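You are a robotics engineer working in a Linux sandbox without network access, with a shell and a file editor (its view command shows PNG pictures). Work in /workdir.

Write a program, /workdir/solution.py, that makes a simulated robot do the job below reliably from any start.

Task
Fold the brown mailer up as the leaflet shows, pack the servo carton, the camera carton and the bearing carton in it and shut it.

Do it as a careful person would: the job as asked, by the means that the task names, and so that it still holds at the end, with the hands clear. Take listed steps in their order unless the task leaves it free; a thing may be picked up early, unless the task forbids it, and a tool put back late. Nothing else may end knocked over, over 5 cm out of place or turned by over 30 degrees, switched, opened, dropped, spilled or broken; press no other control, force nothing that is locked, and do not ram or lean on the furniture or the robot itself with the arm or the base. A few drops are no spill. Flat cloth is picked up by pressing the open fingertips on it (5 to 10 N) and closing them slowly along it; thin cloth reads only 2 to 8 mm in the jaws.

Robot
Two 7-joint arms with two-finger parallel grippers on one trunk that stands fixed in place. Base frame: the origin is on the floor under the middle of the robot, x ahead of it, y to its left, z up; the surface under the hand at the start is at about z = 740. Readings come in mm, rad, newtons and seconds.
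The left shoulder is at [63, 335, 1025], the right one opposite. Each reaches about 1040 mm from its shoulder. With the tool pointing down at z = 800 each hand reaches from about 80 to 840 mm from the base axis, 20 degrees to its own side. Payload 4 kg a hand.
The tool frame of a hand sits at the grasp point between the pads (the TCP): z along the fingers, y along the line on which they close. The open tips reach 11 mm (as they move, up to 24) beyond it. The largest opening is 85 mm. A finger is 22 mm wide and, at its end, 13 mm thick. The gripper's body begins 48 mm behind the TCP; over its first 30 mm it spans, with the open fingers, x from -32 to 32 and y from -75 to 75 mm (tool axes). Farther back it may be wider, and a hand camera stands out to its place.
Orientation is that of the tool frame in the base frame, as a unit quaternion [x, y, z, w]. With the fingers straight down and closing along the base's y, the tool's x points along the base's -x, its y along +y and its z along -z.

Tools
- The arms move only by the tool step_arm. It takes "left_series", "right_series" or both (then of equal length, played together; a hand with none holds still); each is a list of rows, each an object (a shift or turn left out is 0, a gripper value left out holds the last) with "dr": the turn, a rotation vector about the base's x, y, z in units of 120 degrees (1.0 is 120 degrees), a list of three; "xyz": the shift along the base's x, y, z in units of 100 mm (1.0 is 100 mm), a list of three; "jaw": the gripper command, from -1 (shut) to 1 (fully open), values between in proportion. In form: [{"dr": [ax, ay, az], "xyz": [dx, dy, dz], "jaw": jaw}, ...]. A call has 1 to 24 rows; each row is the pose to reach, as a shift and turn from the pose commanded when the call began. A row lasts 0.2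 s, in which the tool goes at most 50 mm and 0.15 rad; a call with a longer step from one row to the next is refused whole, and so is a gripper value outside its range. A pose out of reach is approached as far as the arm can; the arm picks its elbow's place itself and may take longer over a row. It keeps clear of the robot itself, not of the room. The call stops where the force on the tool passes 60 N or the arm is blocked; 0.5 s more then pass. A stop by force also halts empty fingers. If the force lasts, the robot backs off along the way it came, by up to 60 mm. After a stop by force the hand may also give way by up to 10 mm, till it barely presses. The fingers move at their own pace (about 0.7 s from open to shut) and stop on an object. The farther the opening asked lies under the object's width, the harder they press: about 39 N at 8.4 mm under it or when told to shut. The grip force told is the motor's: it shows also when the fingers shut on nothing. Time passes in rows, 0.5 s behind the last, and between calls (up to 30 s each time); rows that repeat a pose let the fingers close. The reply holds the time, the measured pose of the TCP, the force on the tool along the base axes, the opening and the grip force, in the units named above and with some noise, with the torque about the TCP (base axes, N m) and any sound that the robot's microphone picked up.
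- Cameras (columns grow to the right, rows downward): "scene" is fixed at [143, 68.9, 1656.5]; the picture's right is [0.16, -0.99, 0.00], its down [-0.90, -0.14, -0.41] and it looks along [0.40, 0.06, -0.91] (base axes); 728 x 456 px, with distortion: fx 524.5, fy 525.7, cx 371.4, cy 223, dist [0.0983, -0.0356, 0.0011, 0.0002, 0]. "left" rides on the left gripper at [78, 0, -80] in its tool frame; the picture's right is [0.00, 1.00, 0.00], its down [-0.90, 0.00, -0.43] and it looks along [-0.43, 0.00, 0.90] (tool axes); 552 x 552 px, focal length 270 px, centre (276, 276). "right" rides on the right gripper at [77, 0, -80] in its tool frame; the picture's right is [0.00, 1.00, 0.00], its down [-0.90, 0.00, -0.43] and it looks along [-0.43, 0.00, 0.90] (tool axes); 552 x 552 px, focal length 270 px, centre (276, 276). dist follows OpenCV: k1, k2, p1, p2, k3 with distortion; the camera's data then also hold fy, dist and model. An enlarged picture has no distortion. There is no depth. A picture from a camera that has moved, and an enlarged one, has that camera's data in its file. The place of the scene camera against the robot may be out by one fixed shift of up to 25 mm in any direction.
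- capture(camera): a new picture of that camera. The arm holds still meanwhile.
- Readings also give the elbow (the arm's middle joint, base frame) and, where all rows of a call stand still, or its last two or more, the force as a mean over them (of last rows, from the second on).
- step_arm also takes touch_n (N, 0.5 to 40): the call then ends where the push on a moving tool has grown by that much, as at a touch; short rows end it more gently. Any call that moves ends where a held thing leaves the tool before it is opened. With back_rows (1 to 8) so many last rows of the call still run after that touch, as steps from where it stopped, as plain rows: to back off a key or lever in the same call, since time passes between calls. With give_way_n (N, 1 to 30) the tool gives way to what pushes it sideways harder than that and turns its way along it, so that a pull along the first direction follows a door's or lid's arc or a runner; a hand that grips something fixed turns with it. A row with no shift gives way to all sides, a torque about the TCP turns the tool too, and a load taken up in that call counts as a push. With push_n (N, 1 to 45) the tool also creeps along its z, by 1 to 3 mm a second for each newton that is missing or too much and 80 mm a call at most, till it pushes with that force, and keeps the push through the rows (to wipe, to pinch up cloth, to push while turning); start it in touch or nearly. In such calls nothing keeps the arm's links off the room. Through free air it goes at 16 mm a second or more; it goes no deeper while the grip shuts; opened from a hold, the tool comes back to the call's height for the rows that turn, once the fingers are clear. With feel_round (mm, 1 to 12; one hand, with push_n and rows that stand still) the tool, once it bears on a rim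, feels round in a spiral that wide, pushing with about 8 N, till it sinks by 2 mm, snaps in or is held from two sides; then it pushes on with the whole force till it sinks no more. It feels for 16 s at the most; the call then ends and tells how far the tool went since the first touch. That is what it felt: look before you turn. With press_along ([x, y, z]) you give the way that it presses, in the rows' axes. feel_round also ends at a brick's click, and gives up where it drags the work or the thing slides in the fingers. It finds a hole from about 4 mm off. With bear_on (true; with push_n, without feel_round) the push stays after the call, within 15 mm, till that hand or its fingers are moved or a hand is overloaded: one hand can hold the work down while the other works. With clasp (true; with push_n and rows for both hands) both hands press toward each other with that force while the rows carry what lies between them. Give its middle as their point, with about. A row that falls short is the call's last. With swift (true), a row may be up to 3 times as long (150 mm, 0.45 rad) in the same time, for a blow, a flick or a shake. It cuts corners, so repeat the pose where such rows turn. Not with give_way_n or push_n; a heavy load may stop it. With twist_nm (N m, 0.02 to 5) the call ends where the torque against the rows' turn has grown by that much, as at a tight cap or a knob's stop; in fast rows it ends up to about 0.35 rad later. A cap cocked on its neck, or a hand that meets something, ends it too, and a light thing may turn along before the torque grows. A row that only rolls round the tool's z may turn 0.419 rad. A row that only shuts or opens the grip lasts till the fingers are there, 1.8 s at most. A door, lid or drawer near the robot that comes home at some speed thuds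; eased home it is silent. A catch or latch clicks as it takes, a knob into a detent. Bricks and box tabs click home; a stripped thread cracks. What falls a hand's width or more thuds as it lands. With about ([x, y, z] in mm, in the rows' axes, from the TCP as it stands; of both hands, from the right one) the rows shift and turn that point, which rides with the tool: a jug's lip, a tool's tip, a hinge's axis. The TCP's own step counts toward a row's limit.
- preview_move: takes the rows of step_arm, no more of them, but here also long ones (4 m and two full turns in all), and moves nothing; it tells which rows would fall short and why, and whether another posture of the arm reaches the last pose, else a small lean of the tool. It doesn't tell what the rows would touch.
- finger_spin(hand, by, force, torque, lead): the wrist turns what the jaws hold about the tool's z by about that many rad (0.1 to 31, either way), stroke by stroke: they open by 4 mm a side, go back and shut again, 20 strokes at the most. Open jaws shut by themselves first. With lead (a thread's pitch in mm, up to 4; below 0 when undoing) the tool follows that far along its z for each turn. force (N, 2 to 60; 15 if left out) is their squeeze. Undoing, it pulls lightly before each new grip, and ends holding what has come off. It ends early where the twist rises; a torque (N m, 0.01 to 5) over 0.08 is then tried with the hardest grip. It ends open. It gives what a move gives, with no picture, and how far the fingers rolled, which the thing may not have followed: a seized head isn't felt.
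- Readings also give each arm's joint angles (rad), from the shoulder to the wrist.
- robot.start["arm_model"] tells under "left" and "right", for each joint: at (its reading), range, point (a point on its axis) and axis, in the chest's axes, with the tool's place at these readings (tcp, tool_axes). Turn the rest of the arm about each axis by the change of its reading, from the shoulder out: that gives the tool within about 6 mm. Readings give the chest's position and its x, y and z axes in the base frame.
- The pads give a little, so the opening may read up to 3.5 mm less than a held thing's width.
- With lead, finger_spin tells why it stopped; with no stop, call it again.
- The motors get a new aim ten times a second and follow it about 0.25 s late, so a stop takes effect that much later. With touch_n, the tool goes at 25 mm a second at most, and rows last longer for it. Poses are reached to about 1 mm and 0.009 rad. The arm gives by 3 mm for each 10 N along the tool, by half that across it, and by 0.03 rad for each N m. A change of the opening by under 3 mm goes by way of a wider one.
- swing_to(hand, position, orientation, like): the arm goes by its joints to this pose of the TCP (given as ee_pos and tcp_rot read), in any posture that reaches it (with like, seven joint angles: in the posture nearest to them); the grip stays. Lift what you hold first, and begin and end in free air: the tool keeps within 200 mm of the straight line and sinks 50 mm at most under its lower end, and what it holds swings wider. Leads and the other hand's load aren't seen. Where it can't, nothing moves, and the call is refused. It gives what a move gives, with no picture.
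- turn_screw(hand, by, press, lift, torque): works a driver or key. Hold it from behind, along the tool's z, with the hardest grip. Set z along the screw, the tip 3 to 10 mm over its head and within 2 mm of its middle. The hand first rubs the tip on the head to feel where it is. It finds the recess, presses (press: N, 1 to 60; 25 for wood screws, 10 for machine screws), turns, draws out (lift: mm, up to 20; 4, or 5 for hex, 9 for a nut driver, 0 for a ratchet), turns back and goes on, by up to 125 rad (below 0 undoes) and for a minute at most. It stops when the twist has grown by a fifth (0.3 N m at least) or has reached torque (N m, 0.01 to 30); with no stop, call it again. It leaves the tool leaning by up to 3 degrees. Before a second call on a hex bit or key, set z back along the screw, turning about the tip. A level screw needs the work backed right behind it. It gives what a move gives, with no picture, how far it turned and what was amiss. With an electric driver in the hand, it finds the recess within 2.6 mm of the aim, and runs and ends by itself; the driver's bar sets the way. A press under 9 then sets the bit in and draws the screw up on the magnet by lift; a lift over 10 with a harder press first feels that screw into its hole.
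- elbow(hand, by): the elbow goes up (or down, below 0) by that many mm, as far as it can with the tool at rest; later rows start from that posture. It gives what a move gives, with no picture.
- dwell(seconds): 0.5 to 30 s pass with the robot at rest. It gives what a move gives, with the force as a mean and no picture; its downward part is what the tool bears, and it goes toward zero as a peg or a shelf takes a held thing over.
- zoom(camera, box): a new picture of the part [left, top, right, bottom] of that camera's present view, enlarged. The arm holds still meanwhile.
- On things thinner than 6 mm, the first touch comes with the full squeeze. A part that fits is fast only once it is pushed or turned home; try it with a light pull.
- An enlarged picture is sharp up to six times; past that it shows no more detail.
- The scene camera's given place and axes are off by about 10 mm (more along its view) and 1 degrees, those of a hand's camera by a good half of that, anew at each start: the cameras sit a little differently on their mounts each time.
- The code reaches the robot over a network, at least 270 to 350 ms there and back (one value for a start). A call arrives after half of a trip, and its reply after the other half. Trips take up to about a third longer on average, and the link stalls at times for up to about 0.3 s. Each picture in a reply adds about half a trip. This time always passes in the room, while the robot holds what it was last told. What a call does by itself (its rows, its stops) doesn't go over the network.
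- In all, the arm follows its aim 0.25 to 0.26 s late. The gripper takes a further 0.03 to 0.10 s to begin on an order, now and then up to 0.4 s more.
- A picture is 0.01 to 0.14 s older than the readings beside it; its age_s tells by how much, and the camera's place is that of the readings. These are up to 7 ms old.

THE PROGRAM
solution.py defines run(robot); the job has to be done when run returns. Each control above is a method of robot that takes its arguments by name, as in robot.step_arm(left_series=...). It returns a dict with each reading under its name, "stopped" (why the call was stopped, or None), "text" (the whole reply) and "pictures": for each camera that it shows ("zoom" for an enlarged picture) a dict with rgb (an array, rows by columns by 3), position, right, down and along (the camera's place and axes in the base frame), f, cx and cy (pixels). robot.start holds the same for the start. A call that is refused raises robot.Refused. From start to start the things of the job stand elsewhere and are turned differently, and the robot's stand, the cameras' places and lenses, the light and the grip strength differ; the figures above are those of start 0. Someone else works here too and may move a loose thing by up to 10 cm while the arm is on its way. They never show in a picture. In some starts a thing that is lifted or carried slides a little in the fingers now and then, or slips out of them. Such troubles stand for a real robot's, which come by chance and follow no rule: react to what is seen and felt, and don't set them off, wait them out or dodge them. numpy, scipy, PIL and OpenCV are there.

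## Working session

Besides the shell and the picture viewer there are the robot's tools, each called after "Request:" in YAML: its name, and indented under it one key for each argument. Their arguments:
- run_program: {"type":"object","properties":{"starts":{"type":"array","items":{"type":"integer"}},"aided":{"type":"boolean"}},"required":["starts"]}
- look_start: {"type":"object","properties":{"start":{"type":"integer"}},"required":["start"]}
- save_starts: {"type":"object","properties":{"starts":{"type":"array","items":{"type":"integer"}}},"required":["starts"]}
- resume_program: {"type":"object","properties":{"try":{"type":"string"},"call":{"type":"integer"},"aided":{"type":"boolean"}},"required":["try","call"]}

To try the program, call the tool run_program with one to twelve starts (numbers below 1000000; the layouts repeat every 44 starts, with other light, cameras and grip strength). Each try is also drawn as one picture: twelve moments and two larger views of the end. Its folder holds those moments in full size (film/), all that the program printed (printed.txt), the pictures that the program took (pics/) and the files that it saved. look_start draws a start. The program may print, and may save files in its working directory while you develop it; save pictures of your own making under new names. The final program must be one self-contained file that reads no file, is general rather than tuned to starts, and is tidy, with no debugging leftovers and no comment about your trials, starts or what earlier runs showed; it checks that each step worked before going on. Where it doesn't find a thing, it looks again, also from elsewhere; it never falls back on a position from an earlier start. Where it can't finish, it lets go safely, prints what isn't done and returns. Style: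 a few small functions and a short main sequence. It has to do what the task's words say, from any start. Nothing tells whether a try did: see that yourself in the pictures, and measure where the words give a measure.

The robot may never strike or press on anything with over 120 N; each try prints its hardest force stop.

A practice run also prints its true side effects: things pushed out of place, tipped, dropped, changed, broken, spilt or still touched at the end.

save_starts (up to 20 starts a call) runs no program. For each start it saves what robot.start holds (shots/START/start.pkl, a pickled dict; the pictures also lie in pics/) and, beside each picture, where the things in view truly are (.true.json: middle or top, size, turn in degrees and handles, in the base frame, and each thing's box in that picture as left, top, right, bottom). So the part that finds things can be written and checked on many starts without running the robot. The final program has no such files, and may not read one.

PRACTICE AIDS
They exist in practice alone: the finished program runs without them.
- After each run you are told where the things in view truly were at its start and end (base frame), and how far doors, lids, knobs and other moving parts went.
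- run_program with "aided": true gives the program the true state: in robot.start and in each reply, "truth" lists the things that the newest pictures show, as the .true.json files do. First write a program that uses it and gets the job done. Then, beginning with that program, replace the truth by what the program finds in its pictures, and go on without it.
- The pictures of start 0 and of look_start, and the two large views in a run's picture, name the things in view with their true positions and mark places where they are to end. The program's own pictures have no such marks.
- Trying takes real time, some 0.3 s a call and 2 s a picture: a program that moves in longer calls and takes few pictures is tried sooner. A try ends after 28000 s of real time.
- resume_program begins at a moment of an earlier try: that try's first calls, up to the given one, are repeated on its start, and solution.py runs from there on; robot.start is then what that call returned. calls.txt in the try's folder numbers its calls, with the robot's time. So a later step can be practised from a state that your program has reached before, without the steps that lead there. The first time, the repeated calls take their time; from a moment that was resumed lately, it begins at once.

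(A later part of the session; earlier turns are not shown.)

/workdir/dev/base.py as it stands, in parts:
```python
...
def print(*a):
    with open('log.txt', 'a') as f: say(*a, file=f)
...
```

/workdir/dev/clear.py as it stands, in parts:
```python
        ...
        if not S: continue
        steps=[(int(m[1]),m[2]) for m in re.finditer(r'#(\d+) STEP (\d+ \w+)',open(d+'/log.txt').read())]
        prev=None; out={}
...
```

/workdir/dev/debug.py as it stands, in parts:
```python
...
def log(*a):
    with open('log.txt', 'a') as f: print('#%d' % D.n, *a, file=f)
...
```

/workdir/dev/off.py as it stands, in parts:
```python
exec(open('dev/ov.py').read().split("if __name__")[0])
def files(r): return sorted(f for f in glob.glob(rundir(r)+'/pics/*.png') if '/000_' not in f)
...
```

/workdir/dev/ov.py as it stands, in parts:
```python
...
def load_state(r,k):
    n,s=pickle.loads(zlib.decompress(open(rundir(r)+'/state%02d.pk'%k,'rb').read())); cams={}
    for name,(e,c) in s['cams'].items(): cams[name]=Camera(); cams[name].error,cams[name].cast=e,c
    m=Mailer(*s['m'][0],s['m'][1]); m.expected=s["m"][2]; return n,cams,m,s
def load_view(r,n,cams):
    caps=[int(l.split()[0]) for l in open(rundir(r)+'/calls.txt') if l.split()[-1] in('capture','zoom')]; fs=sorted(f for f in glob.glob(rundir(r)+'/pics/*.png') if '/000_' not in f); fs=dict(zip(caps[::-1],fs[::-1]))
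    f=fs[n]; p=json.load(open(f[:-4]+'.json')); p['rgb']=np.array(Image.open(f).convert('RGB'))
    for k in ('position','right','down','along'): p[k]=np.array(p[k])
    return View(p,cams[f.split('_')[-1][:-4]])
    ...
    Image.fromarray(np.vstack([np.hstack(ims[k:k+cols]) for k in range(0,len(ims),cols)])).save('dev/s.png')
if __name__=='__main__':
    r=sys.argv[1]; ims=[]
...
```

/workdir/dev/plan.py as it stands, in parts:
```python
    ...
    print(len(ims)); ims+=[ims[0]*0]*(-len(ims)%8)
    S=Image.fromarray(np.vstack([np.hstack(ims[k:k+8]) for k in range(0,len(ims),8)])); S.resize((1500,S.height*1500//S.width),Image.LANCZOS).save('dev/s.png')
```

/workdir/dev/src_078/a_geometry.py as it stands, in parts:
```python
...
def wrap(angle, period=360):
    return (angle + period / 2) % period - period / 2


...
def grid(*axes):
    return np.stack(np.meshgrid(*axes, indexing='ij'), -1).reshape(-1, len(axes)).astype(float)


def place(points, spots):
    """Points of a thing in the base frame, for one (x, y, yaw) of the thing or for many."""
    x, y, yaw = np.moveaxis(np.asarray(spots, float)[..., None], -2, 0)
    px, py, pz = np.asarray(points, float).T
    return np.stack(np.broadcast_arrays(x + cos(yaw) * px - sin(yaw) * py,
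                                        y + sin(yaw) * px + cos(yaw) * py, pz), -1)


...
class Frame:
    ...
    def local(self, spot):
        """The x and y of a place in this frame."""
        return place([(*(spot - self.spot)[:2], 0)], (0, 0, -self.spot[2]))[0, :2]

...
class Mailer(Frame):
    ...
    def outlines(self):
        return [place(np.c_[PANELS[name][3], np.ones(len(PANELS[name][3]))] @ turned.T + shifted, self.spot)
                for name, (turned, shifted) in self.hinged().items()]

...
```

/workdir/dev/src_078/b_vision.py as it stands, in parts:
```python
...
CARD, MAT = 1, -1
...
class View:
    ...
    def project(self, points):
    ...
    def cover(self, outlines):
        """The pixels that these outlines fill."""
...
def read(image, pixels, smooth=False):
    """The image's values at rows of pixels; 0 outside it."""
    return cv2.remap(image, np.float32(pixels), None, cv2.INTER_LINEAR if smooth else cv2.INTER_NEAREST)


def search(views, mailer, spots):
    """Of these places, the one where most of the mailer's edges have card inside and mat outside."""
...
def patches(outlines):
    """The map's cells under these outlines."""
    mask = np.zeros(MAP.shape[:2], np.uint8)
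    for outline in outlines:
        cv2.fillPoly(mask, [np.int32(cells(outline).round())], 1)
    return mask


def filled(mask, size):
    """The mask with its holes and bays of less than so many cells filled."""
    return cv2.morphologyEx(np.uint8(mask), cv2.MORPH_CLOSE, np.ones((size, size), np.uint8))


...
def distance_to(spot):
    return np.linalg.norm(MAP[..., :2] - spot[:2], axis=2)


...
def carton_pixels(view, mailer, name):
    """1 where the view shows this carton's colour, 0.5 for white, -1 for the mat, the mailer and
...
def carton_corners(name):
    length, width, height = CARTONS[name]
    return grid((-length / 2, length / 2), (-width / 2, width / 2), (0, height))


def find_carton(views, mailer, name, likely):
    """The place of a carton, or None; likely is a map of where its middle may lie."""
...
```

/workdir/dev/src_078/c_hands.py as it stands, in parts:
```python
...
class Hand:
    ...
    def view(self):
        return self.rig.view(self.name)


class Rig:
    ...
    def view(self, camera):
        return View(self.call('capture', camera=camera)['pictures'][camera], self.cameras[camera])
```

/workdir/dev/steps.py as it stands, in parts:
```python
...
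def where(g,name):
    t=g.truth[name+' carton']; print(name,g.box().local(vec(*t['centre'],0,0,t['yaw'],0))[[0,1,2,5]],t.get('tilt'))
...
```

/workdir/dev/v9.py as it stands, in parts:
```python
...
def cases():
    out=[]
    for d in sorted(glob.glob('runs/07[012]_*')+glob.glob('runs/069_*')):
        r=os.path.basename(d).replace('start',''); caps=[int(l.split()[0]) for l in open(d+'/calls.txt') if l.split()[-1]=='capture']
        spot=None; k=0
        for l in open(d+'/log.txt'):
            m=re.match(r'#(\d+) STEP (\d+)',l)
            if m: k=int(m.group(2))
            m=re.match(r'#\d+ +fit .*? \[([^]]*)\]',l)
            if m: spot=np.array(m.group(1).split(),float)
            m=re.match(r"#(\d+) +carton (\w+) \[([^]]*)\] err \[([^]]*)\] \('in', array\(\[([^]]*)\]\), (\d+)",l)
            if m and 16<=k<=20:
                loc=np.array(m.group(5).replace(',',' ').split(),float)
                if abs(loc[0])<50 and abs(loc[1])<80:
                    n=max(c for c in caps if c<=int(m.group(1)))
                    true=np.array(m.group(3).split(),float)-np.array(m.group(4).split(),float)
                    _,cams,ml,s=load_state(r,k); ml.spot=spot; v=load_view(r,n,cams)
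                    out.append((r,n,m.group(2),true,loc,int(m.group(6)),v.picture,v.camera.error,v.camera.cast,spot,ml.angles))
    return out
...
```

```bash
cd /workdir; cat > dev/cset.py <<'E'
exec(open('dev/ov.py').read().split("if __name__")[0])
import re
def cases(runs):
    for d in sorted(sum((glob.glob('runs/%s_start*'%r) for r in runs),[])):
        r=d[5:].replace('_start','_'); k=0; spot=None
        for l in open(d+'/log.txt'):
            m=re.search(r'STEP (\d+)',l)
            if m: k=int(m[1])
            m=re.search(r'fit \d+ m ([\d.]+) d [\d.]+ \[(.*?)\]',l)
            if m and float(m[1])>.5: spot=np.array(m[2].split(),float)
            m=re.search(r'^#(\d+)\s+carton (\w+) \[(.*?)\] err \[(.*?)\] \(.in., array\(\[(.*?)\]\), (\w+)',l)
            if m and k:
                est,e=np.array(m[3].split(),float),np.array(m[4].split(),float); loc=np.array(m[5].split(','),float)
                if m[6]!='0' or loc[2]>14: continue
                yield r,int(m[1]),k,m[2],est-e,spot,(k>=16 and abs(loc[0])<50 and abs(loc[1])<85)
def load(c):
    r,n,k,name,true,spot,inside=c
    _,cams,m,s=load_state(r,k); m.spot=spot
    return load_view(r,n,cams),m
def err(c):
    r,n,k,name,true,spot,inside=c; v,m=load(c)
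    likely=patches([place([(-40,-70,0),(40,-70,0),(40,70,0),(-40,70,0)],m.spot)]) if inside else distance_to(true)<130
    f=find_carton([v],m,name,likely)
    if f is None: return None
    return np.r_[f.spot[:2]-true[:2],wrap(f.spot[2]-true[2],90 if name=='camera' else 180)]
if __name__=='__main__':
    from multiprocessing import Pool
    cv2.setNumThreads(1)
    cs=list(cases(['076','077','079'])); t=time.time()
    with Pool(2) as p: es=p.map(err,cs,8)
    pickle.dump((cs,es),open('dev/cset_%s.pk'%sys.argv[1],'wb'))
    for inside in (0,1):
        E=np.array([e for c,e in zip(cs,es) if e is not None and c[6]==inside]); d=np.hypot(E[:,0],E[:,1])
        print('inside' if inside else 'table',len(E),'none',sum(e is None and c[6]==inside for c,e in zip(cs,es)),'mean %.2f'%d.mean(),'>4:',(d>4).sum(),'>6:',(d>6).sum(),'>10:',(d>10).sum(),'ang>8:',(abs(E[:,2])>8).sum())
    print(time.time()-t)
E
python3 dev/cset.py base
```

```text
multiprocessing.pool.RemoteTraceback: 
"""
Traceback (most recent call last):
  File "/workdir/dev/cset.py", line 21, in err
    r,n,k,name,true,spot,inside=c; v,m=load(c)
                                       ~~~~^^^
  File "/workdir/dev/cset.py", line 19, in load
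    return load_view(r,n,cams),m
           ~~~~~~~~~^^^^^^^^^^
  File "<string>", line 12, in load_view
KeyError: 468
"""

The above exception was the direct cause of the following exception:

Traceback (most recent call last):
  File "/workdir/dev/cset.py", line 30, in <module>
    with Pool(2) as p: es=p.map(err,cs,8)
                          ~~~~~^^^^^^^^^^
KeyError: 468
```

```bash
cd /workdir; sed -i 's/    f=fs\[n\]; p=json/    f=fs[max(k for k in fs if k<=n)]; p=json/' dev/ov.py; python3 dev/cset.py base
```

```text
table 695 none 0 mean 1.86 >4: 39 >6: 20 >10: 16 ang>8: 13
inside 224 none 0 mean 2.26 >4: 17 >6: 10 >10: 8 ang>8: 4
48.306912899017334
```

```bash
cd /workdir; cat > dev/cshow.py <<'E'
exec(open('dev/cset.py').read().split("if __name__=='__main__':\n    from")[0])
cs,es=pickle.load(open('dev/cset_%s.pk'%sys.argv[1],'rb')); inside=int(sys.argv[2]); lim=float(sys.argv[3]); ims=[]; seen=set()
for c,e in zip(cs,es):
    if c[6]==inside and (e is None or np.hypot(*e[:2])>lim or abs(e[2])>lim*1.6):
        key=(c[0],c[3],tuple((c[4][:2]/8).round()))
        if key in seen: continue
        seen.add(key); v,m=load(c); name=c[3]; k=carton_pixels(v,m,name)
        cx,cy=np.int32(v.project(np.r_[c[4][:2],8])); h=int(v.picture['f']*70/v.local(np.r_[c[4][:2],8])[2])
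        im=np.array(v.picture['rgb']).copy(); lab=np.zeros_like(im); lab[k==1]=(255,0,0); lab[k==.5]=(255,255,255); lab[k==-1]=(0,0,160); lab[(k<0)&(k>-1)]=(70,70,70)
        M=np.float32([[90/h,0,90-cx*90/h],[0,90/h,90-cy*90/h]]); im=cv2.warpAffine(im,M,(180,180)); lab=cv2.warpAffine(lab,M,(180,180))
        for spot,col in ((c[4],(0,255,0)),)+(((c[4]+e,(255,255,0)),) if e is not None else ()):
            p=v.project(place(carton_corners(name),spot))@M[:,:2].T+M[:,2]; cv2.polylines(lab,[cv2.convexHull(np.int32(p))],1,col)
        cv2.putText(im,'%s %d %s'%(c[0],c[1],name[:3]),(2,12),0,.45,(255,255,0),1); cv2.putText(im,str(e),(2,174),0,.4,(255,255,0),1)
        ims.append(np.hstack([im,lab]))
ims=ims[:24]; ims+=[ims[0]*0]*(-len(ims)%4); Image.fromarray(np.vstack([np.hstack(ims[k:k+4]) for k in range(0,len(ims),4)])).save('dev/s.png')
E
python3 dev/cshow.py base 0 5
```

```text
(no output)
```

View /workdir/dev/s.png

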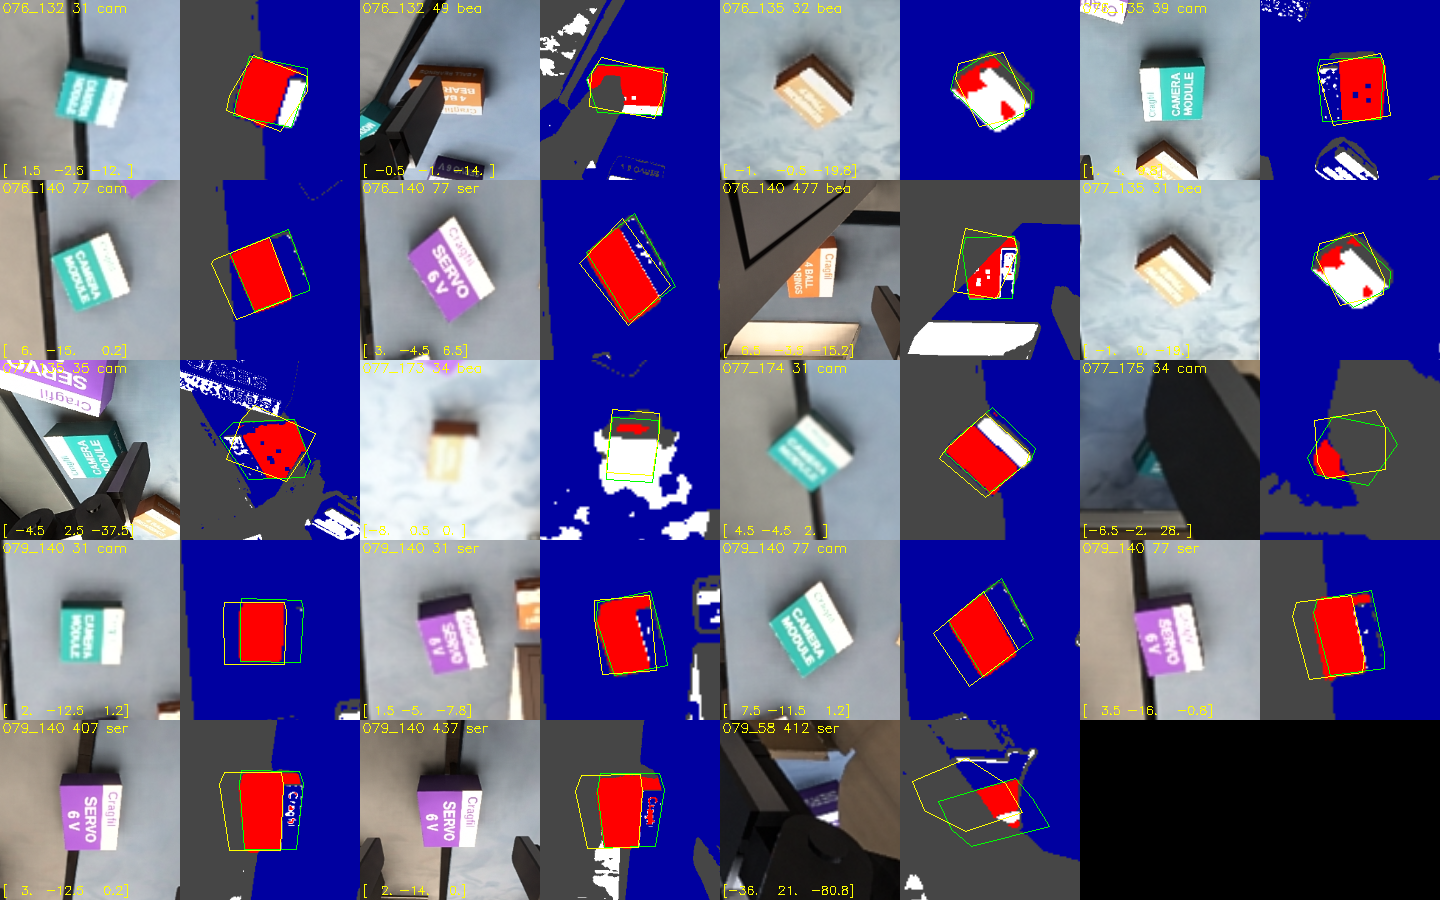

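```bash
cd /workdir; cp -r dev/src dev/src_079; cat > dev/ctry.py <<'E'
exec(open('dev/cset.py').read().split("if __name__=='__main__':\n    from")[0])
V=sys.argv[1]
def carton_pixels(view, mailer, name):
    tint, greenness, red = view.tint, view.greenness, view.rgb[..., 0]
    over_mailer = cv2.dilate(view.cover(mailer.outlines()), np.ones((5, 5))) > 0
    floor = view.project(place(grid(range(-40, 41, 5), range(-70, 71, 5), [0]), mailer.spot)[None])
    floor_tint, floor_red = np.median(read(tint, floor)), np.median(read(red, floor))
    card = over_mailer & (view.kind == CARD)
    dark = view.rgb.max(2) < np.where(over_mailer & (tint < 0), 22, 35)
    bright = red > min(1.3 * np.median(red[view.kind == MAT]), 250)
    orange = tint > np.select([bright, over_mailer], [.25, max(floor_tint, 0) + .7], .7)
    colours = {'camera': (greenness > .14) & (tint < -.15), 'servo': (greenness < -.14) & (tint < .1),
               'bearing': (abs(greenness - .15) < .3) & orange & ~card}
    around = cv2.morphologyEx(red, cv2.MORPH_OPEN, np.ones((35, 35), np.uint8))
    white = bright
    mat = view.kind == MAT
    if V=='A': mat = mat & ~bright
    if V=='B': mat = mat & ~(bright & (red > 1.15 * around))
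    if V=='C': white = bright & (red > 1.15 * around); mat = mat & ~white
    if V=='D': white = bright & (red > 1.08 * around); mat = mat & ~white
    other = mat | np.any(list(colours.values()), 0)
    contrast = abs(tint - floor_tint) * over_mailer * (floor_tint > .2)
    label = (contrast > .25) & (red > 1.2 * floor_red)
    classes = [dark, filled(colours[name], 5) > 0, other, label, card & (contrast < .15), white & ~card]
    return np.float32(np.select(classes, [-.01, 1, -1, .5, -1, .5], -.1))
exec("if __name__=='__main__':\n    from"+open('dev/cset.py').read().split("if __name__=='__main__':\n    from")[1])
E
for v in A B C D; do echo $v; python3 dev/ctry.py $v; done
```

```text
A
table 693 none 2 mean 1.75 >4: 36 >6: 14 >10: 4 ang>8: 15
inside 224 none 0 mean 2.26 >4: 17 >6: 10 >10: 8 ang>8: 4
48.60946297645569
B
table 694 none 1 mean 1.59 >4: 20 >6: 5 >10: 3 ang>8: 11
inside 224 none 0 mean 2.26 >4: 17 >6: 10 >10: 8 ang>8: 4
49.95304870605469
C
table 694 none 1 mean 1.59 >4: 20 >6: 6 >10: 3 ang>8: 12
inside 224 none 0 mean 2.26 >4: 17 >6: 10 >10: 8 ang>8: 4
51.91396713256836
D
table 693 none 2 mean 1.62 >4: 23 >6: 10 >10: 3 ang>8: 12
inside 224 none 0 mean 2.26 >4: 17 >6: 10 >10: 8 ang>8: 4
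52.04504990577698
```

```bash
cd /workdir; python3 - <<'E'
import pickle,numpy as np
np.set_printoptions(precision=1,suppress=True)
cs,a=pickle.load(open('dev/cset_base.pk','rb')); _,b=pickle.load(open('dev/cset_B.pk','rb'))
for c,x,y in zip(cs,a,b):
    if y is None or np.hypot(*y[:2])>np.hypot(*x[:2])+1.5 or abs(y[2])>abs(x[2])+4 or (np.hypot(*y[:2])>5 and not c[6]): print(c[0],c[1],c[3],x,y)
E
python3 dev/cshow.py base 1 5
```

```text
076_135 32 bearing [ -1.   -0.5 -19.8] [ -1.  -3. -82.]
076_135 54 bearing [ -1.   0. -19.] [-11.   -2.5 -61. ]
076_135 99 bearing [-1.   0.5 -2.5] [-1.   0.5 26. ]
076_163 31 camera [-0.5 -1.5  3.5] [ 4.  -1.5  0.5]
076_163 31 bearing [ 1. -1. -2.] [ 3.5 -3.   3.2]
076_163 48 camera [ 0.  -2.5  6.5] [ 3.5 -2.   5. ]
076_163 48 bearing [ 1.5 -1.5 -2. ] [ 3.5 -3.   1.8]
076_163 92 camera [-0.5 -2.5  3.5] [ 4.5 -2.  -2.5]
076_163 92 bearing [ 1. -1. -2.] [ 3.  -2.5  3.2]
077_135 31 bearing [ -1.   0. -19.] [ -1.   -2.5 -82. ]
077_135 35 camera [ -4.5   2.5 -37.5] [-5.5 -0.5 39.8]
077_135 53 bearing [ -1.    0.5 -19. ] [ -1.   -3.5 -79. ]
077_135 98 bearing [-1.   0.5 -6.2] [ -1.   -3.5 -83.5]
077_173 34 bearing [-8.   0.5  0. ] [-23.    2.    2.2]
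077_173 53 bearing [-18.    2.    3.8] None
077_174 31 camera [ 4.5 -4.5  2. ] [ 4.5 -4.5  2. ]
077_174 62 camera [ 4. -4.  2.] [ 4. -4.  2.]
077_174 104 camera [ 4.  -3.5 -0.2] [ 4.  -3.5 -0.2]
077_175 34 camera [-6.5 -2.  28. ] [-6.5 -2.  28. ]
079_58 412 servo [-36.   21.  -80.8] [-28.5  23.5  75.2]
```

View /workdir/dev/s.png

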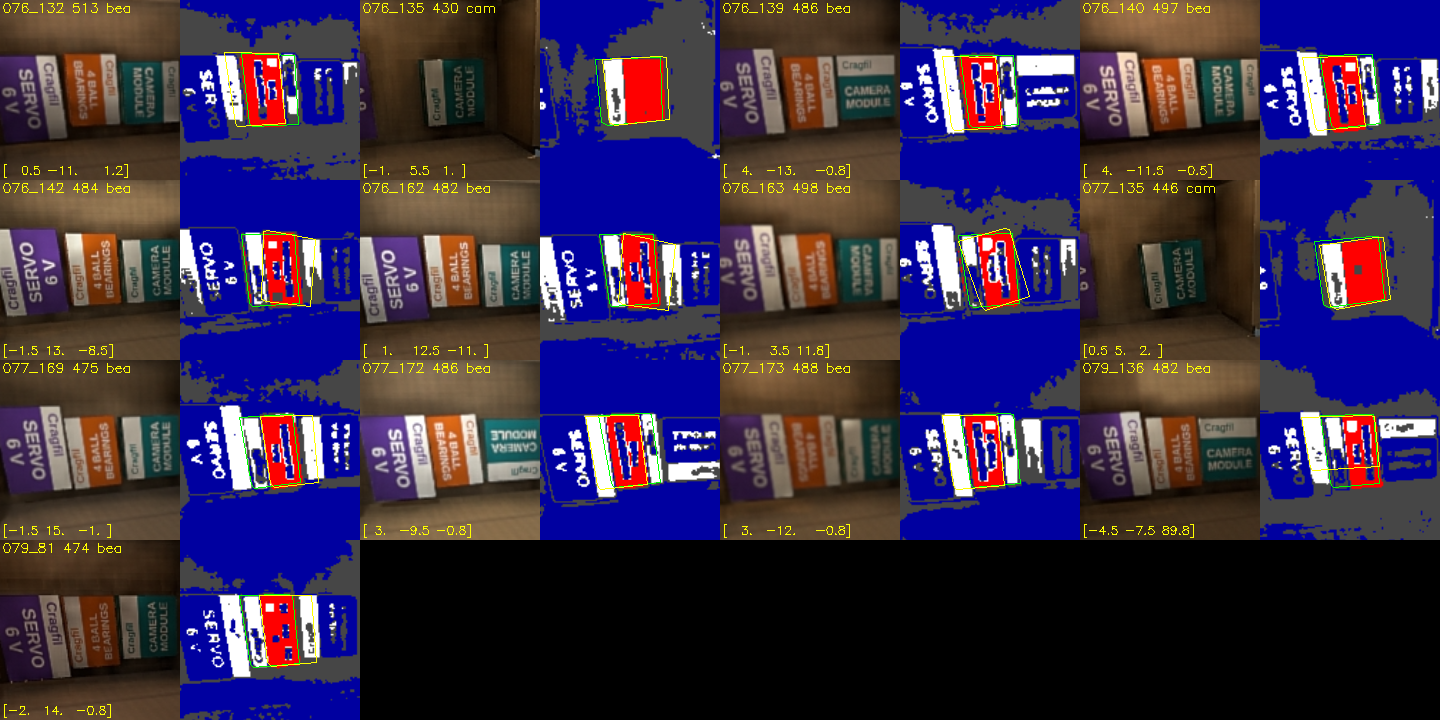

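```bash
cd /workdir; cat > dev/cval.py <<'E'
exec(open('dev/cset.py').read().split("if __name__=='__main__':\n    from")[0])
cs,es=pickle.load(open('dev/cset_base.pk','rb')); seen={}
for c in cs:
    if c[6] or c[3]!='camera' or seen.get(c[0],0)>=2: continue
    seen[c[0]]=seen.get(c[0],0)+1
    v,m=load(c); top=v.project(place(grid(range(-20,21,2),range(-20,21,2),[16]),c[4])[None]); px=read(v.rgb,top)[0]; w=px[px[:,0]>=np.percentile(px[:,0],85)]
    ring=grid(range(-60,61,4),range(-60,61,4),[0]); ring=ring[abs(ring).max(1)>45]; p=v.project(place(ring,c[4])[None]); mt=read(v.rgb,p)[0][read(v.kind,p)[0]==MAT]
    if len(mt)==0: continue
    W,M=np.median(w,0),np.median(mt,0); cast=v.camera.cast
    print(c[0],c[1],'cast %.2f'%cast,'white',W.round(),'%.2f'%(np.log(W[0]/W[2])-cast),'mat',M.round(),'%.2f'%(np.log(M[0]/M[2])-cast),'med',np.median(v.rgb[...,0][v.kind==MAT]).round())
E
python3 dev/cval.py
```

```text
076_132 31 cast 0.01 white [254. 259. 259.] -0.03 mat [175. 194. 215.] -0.22 med 153.0
076_132 67 cast 0.01 white [224. 229. 231.] -0.04 mat [150. 166. 185.] -0.22 med 134.0
076_134 31 cast -0.11 white [257. 259. 259.] 0.11 mat [133. 162. 195.] -0.27 med 127.0
076_134 48 cast -0.11 white [259. 259. 259.] 0.11 mat [125. 150. 180.] -0.26 med 126.0
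076_135 32 cast 0.10 white [244. 247. 245.] -0.10 mat [151. 168. 175.] -0.25 med 146.0
076_135 34 cast 0.10 white [258. 259. 259.] -0.10 mat [158. 176. 185.] -0.26 med 152.0
076_136 31 cast 0.05 white [207. 206. 203.] -0.03 mat [108. 120. 130.] -0.23 med 112.0
076_136 33 cast 0.05 white [219. 215. 212.] -0.02 mat [111. 123. 132.] -0.23 med 109.0
076_139 31 cast 0.06 white [217. 211. 196.] 0.04 mat [ 88.  95. 105.] -0.24 med 101.0
076_139 33 cast 0.06 white [225. 216. 201.] 0.06 mat [ 84.  91. 101.] -0.25 med 86.0
076_140 31 cast 0.16 white [258. 258. 257.] -0.15 mat [174. 180. 187.] -0.22 med 162.0
076_140 33 cast 0.16 white [259. 254. 246.] -0.10 mat [161. 166. 172.] -0.23 med 136.0
076_141 31 cast -0.14 white [241. 248. 252.] 0.10 mat [156. 184. 220.] -0.20 med 154.0
076_141 61 cast -0.14 white [259. 259. 259.] 0.14 mat [180. 214. 256.] -0.21 med 163.0
076_142 31 cast -0.02 white [243. 250. 252.] -0.02 mat [166. 195. 217.] -0.25 med 159.0
076_142 66 cast -0.02 white [258. 259. 259.] 0.01 mat [171. 201. 224.] -0.25 med 163.0
076_159 31 cast -0.05 white [253. 258. 259.] 0.02 mat [152. 175. 197.] -0.22 med 129.0
076_159 49 cast -0.05 white [225. 238. 240.] -0.02 mat [131. 150. 170.] -0.21 med 111.0
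076_160 31 cast 0.06 white [254. 258. 257.] -0.07 mat [126. 139. 151.] -0.24 med 130.0
076_160 33 cast 0.06 white [244. 241. 236.] -0.03 mat [108. 120. 132.] -0.26 med 103.0
076_162 32 cast -0.07 white [257. 259. 259.] 0.06 mat [156. 183. 209.] -0.23 med 141.0
076_162 52 cast -0.07 white [249. 253. 254.] 0.05 mat [145. 171. 196.] -0.23 med 132.0
076_163 31 cast 0.07 white [252. 258. 258.] -0.09 mat [150. 161. 170.] -0.20 med 105.0
076_163 48 cast 0.07 white [254. 258. 258.] -0.09 mat [152. 163. 172.] -0.19 med 108.0
077_135 31 cast 0.10 white [258. 258. 258.] -0.10 mat [167. 185. 194.] -0.25 med 161.0
077_135 33 cast 0.10 white [248. 247. 246.] -0.09 mat [148. 164. 174.] -0.26 med 142.0
077_160 31 cast 0.06 white [255. 257. 257.] -0.07 mat [127. 139. 152.] -0.24 med 131.0
077_160 33 cast 0.06 white [244. 241. 236.] -0.03 mat [109. 120. 133.] -0.26 med 103.0
077_164 31 cast 0.03 white [249. 255. 243.] -0.01 mat [108. 122. 133.] -0.24 med 102.0
077_164 63 cast 0.03 white [253. 257. 256.] -0.04 mat [109. 123. 133.] -0.23 med 111.0
077_166 31 cast -0.09 white [246. 255. 256.] 0.05 mat [144. 172. 200.] -0.24 med 124.0
077_166 48 cast -0.09 white [255. 259. 259.] 0.08 mat [150. 179. 209.] -0.24 med 129.0
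077_167 31 cast -0.02 white [245. 244. 234.] 0.07 mat [102. 115. 132.] -0.24 med 106.0
077_167 47 cast -0.02 white [259. 259. 249.] 0.06 mat [104. 119. 136.] -0.25 med 113.0
077_168 32 cast -0.04 white [240. 240. 242.] 0.04 mat [140. 159. 187.] -0.25 med 125.0
077_168 49 cast -0.04 white [251. 253. 255.] 0.03 mat [148. 168. 197.] -0.25 med 133.0
077_169 31 cast -0.00 white [244. 250. 249.] -0.02 mat [110. 127. 141.] -0.24 med 108.0
077_169 33 cast -0.00 white [249. 251. 249.] 0.00 mat [109. 125. 138.] -0.24 med 102.0
077_171 31 cast 0.02 white [245. 248. 243.] -0.01 mat [122. 137. 150.] -0.23 med 106.0
077_171 48 cast 0.02 white [245. 248. 243.] -0.01 mat [122. 137. 150.] -0.23 med 106.0
077_172 31 cast -0.09 white [257. 258. 258.] 0.09 mat [149. 178. 208.] -0.24 med 140.0
077_172 48 cast -0.09 white [257. 258. 259.] 0.09 mat [148. 177. 206.] -0.24 med 139.0
077_173 32 cast 0.07 white [259. 259. 259.] -0.07 mat [213. 235. 250.] -0.23 med 194.0
077_173 36 cast 0.07 white [259. 259. 259.] -0.07 mat [205. 226. 240.] -0.22 med 198.0
077_174 31 cast 0.03 white [253. 257. 250.] -0.02 mat [156. 174. 189.] -0.22 med 151.0
077_174 62 cast 0.03 white [254. 259. 255.] -0.03 mat [160. 177. 193.] -0.22 med 154.0
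077_175 34 cast -0.14 white [ 52.  96. 104.] -0.55 mat [ 89. 105. 124.] -0.19 med 112.0
077_175 36 cast -0.14 white [202. 206. 204.] 0.13 mat [ 71.  83. 101.] -0.22 med 103.0
079_136 31 cast 0.05 white [207. 206. 203.] -0.03 mat [108. 120. 129.] -0.23 med 112.0
079_136 33 cast 0.05 white [219. 215. 212.] -0.02 mat [111. 124. 132.] -0.23 med 109.0
079_140 31 cast 0.16 white [258. 259. 256.] -0.15 mat [174. 180. 186.] -0.22 med 162.0
079_140 47 cast 0.16 white [259. 259. 253.] -0.13 mat [166. 172. 178.] -0.23 med 141.0
079_460 31 cast -0.04 white [160. 163. 161.] 0.03 mat [ 91. 103. 120.] -0.24 med 86.0
079_460 33 cast -0.04 white [183. 182. 180.] 0.06 mat [ 94. 107. 125.] -0.24 med 105.0
079_483 35 cast -0.08 white [245. 254. 247.] 0.07 mat [104. 123. 143.] -0.24 med 92.0
079_483 37 cast -0.08 white [259. 259. 258.] 0.08 mat [110. 129. 149.] -0.22 med 114.0
079_49 31 cast -0.12 white [224. 235. 240.] 0.05 mat [126. 149. 174.] -0.20 med 120.0
079_49 64 cast -0.12 white [224. 232. 236.] 0.07 mat [114. 141. 167.] -0.25 med 106.0
079_53 32 cast 0.07 white [254. 258. 258.] -0.09 mat [146. 158. 168.] -0.21 med 130.0
079_53 63 cast 0.07 white [251. 257. 258.] -0.09 mat [143. 156. 167.] -0.22 med 123.0
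079_58 31 cast -0.16 white [246. 255. 257.] 0.12 mat [105. 129. 162.] -0.27 med 107.0
079_58 64 cast -0.16 white [257. 258. 258.] 0.16 mat [115. 140. 175.] -0.25 med 113.0
079_81 32 cast 0.08 white [250. 243. 237.] -0.03 mat [145. 155. 169.] -0.23 med 140.0
079_81 34 cast 0.08 white [259. 254. 247.] -0.04 mat [154. 163. 178.] -0.23 med 137.0
```

```bash
cd /workdir; sed -i "s/    if V=='A': mat/    if V=='E': mat = mat \& (red < 245)\n    if V=='F': mat = mat \& (red < 235)\n    if V=='A': mat/" dev/ctry.py; for v in E F; do python3 dev/ctry.py $v; python3 - $v <<'E'
import pickle,numpy as np,sys
np.set_printoptions(precision=1,suppress=True)
cs,a=pickle.load(open('dev/cset_base.pk','rb')); _,b=pickle.load(open('dev/cset_%s.pk'%sys.argv[1],'rb'))
for c,x,y in zip(cs,a,b):
    if y is None or np.hypot(*y[:2])>np.hypot(*x[:2])+1.5 or abs(y[2])>abs(x[2])+4 or (np.hypot(*y[:2])>5 and not c[6]): print(c[0],c[1],c[3],x,y)
E
done
```

```text
table 694 none 1 mean 1.57 >4: 18 >6: 5 >10: 2 ang>8: 11
inside 224 none 0 mean 2.26 >4: 17 >6: 10 >10: 8 ang>8: 4
52.917168617248535
077_135 35 camera [ -4.5   2.5 -37.5] [-6.5  1.  42.8]
077_173 34 bearing [-8.   0.5  0. ] [-18.    2.    4.5]
077_173 53 bearing [-18.    2.    3.8] None
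077_174 31 camera [ 4.5 -4.5  2. ] [ 4.5 -4.5  2. ]
077_174 62 camera [ 4. -4.  2.] [ 4. -4.  2.]
077_174 104 camera [ 4.  -3.5 -0.2] [ 4.  -3.5 -0.2]
077_175 34 camera [-6.5 -2.  28. ] [-6.5 -2.  28. ]
079_140 77 servo [  3.5 -16.   -0.8] [ 1.5 -5.  -0.8]
079_58 412 servo [-36.   21.  -80.8] [-36.   21.  -80.8]
table 692 none 3 mean 1.56 >4: 17 >6: 5 >10: 2 ang>8: 12
inside 224 none 0 mean 2.26 >4: 17 >6: 10 >10: 8 ang>8: 4
49.68931770324707
077_135 35 camera [ -4.5   2.5 -37.5] [-6.5  0.5 40.5]
077_173 34 bearing [-8.   0.5  0. ] None
077_173 53 bearing [-18.    2.    3.8] None
077_173 53 servo [ 0.  -0.5  1. ] [ 2.  -0.5 -8. ]
077_173 103 bearing [ 2.  -1.   0.8] [-18.   -0.5  16.5]
077_173 126 bearing [ 1.5 -1.5  0.8] None
077_174 31 camera [ 4.5 -4.5  2. ] [ 4.5 -4.5  2. ]
077_174 62 camera [ 4. -4.  2.] [ 4. -4.  2.]
077_174 104 camera [ 4.  -3.5 -0.2] [ 4.  -3.5 -0.2]
077_175 34 camera [-6.5 -2.  28. ] [-6.5 -2.  28. ]
079_58 412 servo [-36.   21.  -80.8] [-36.   21.  -80.8]
```

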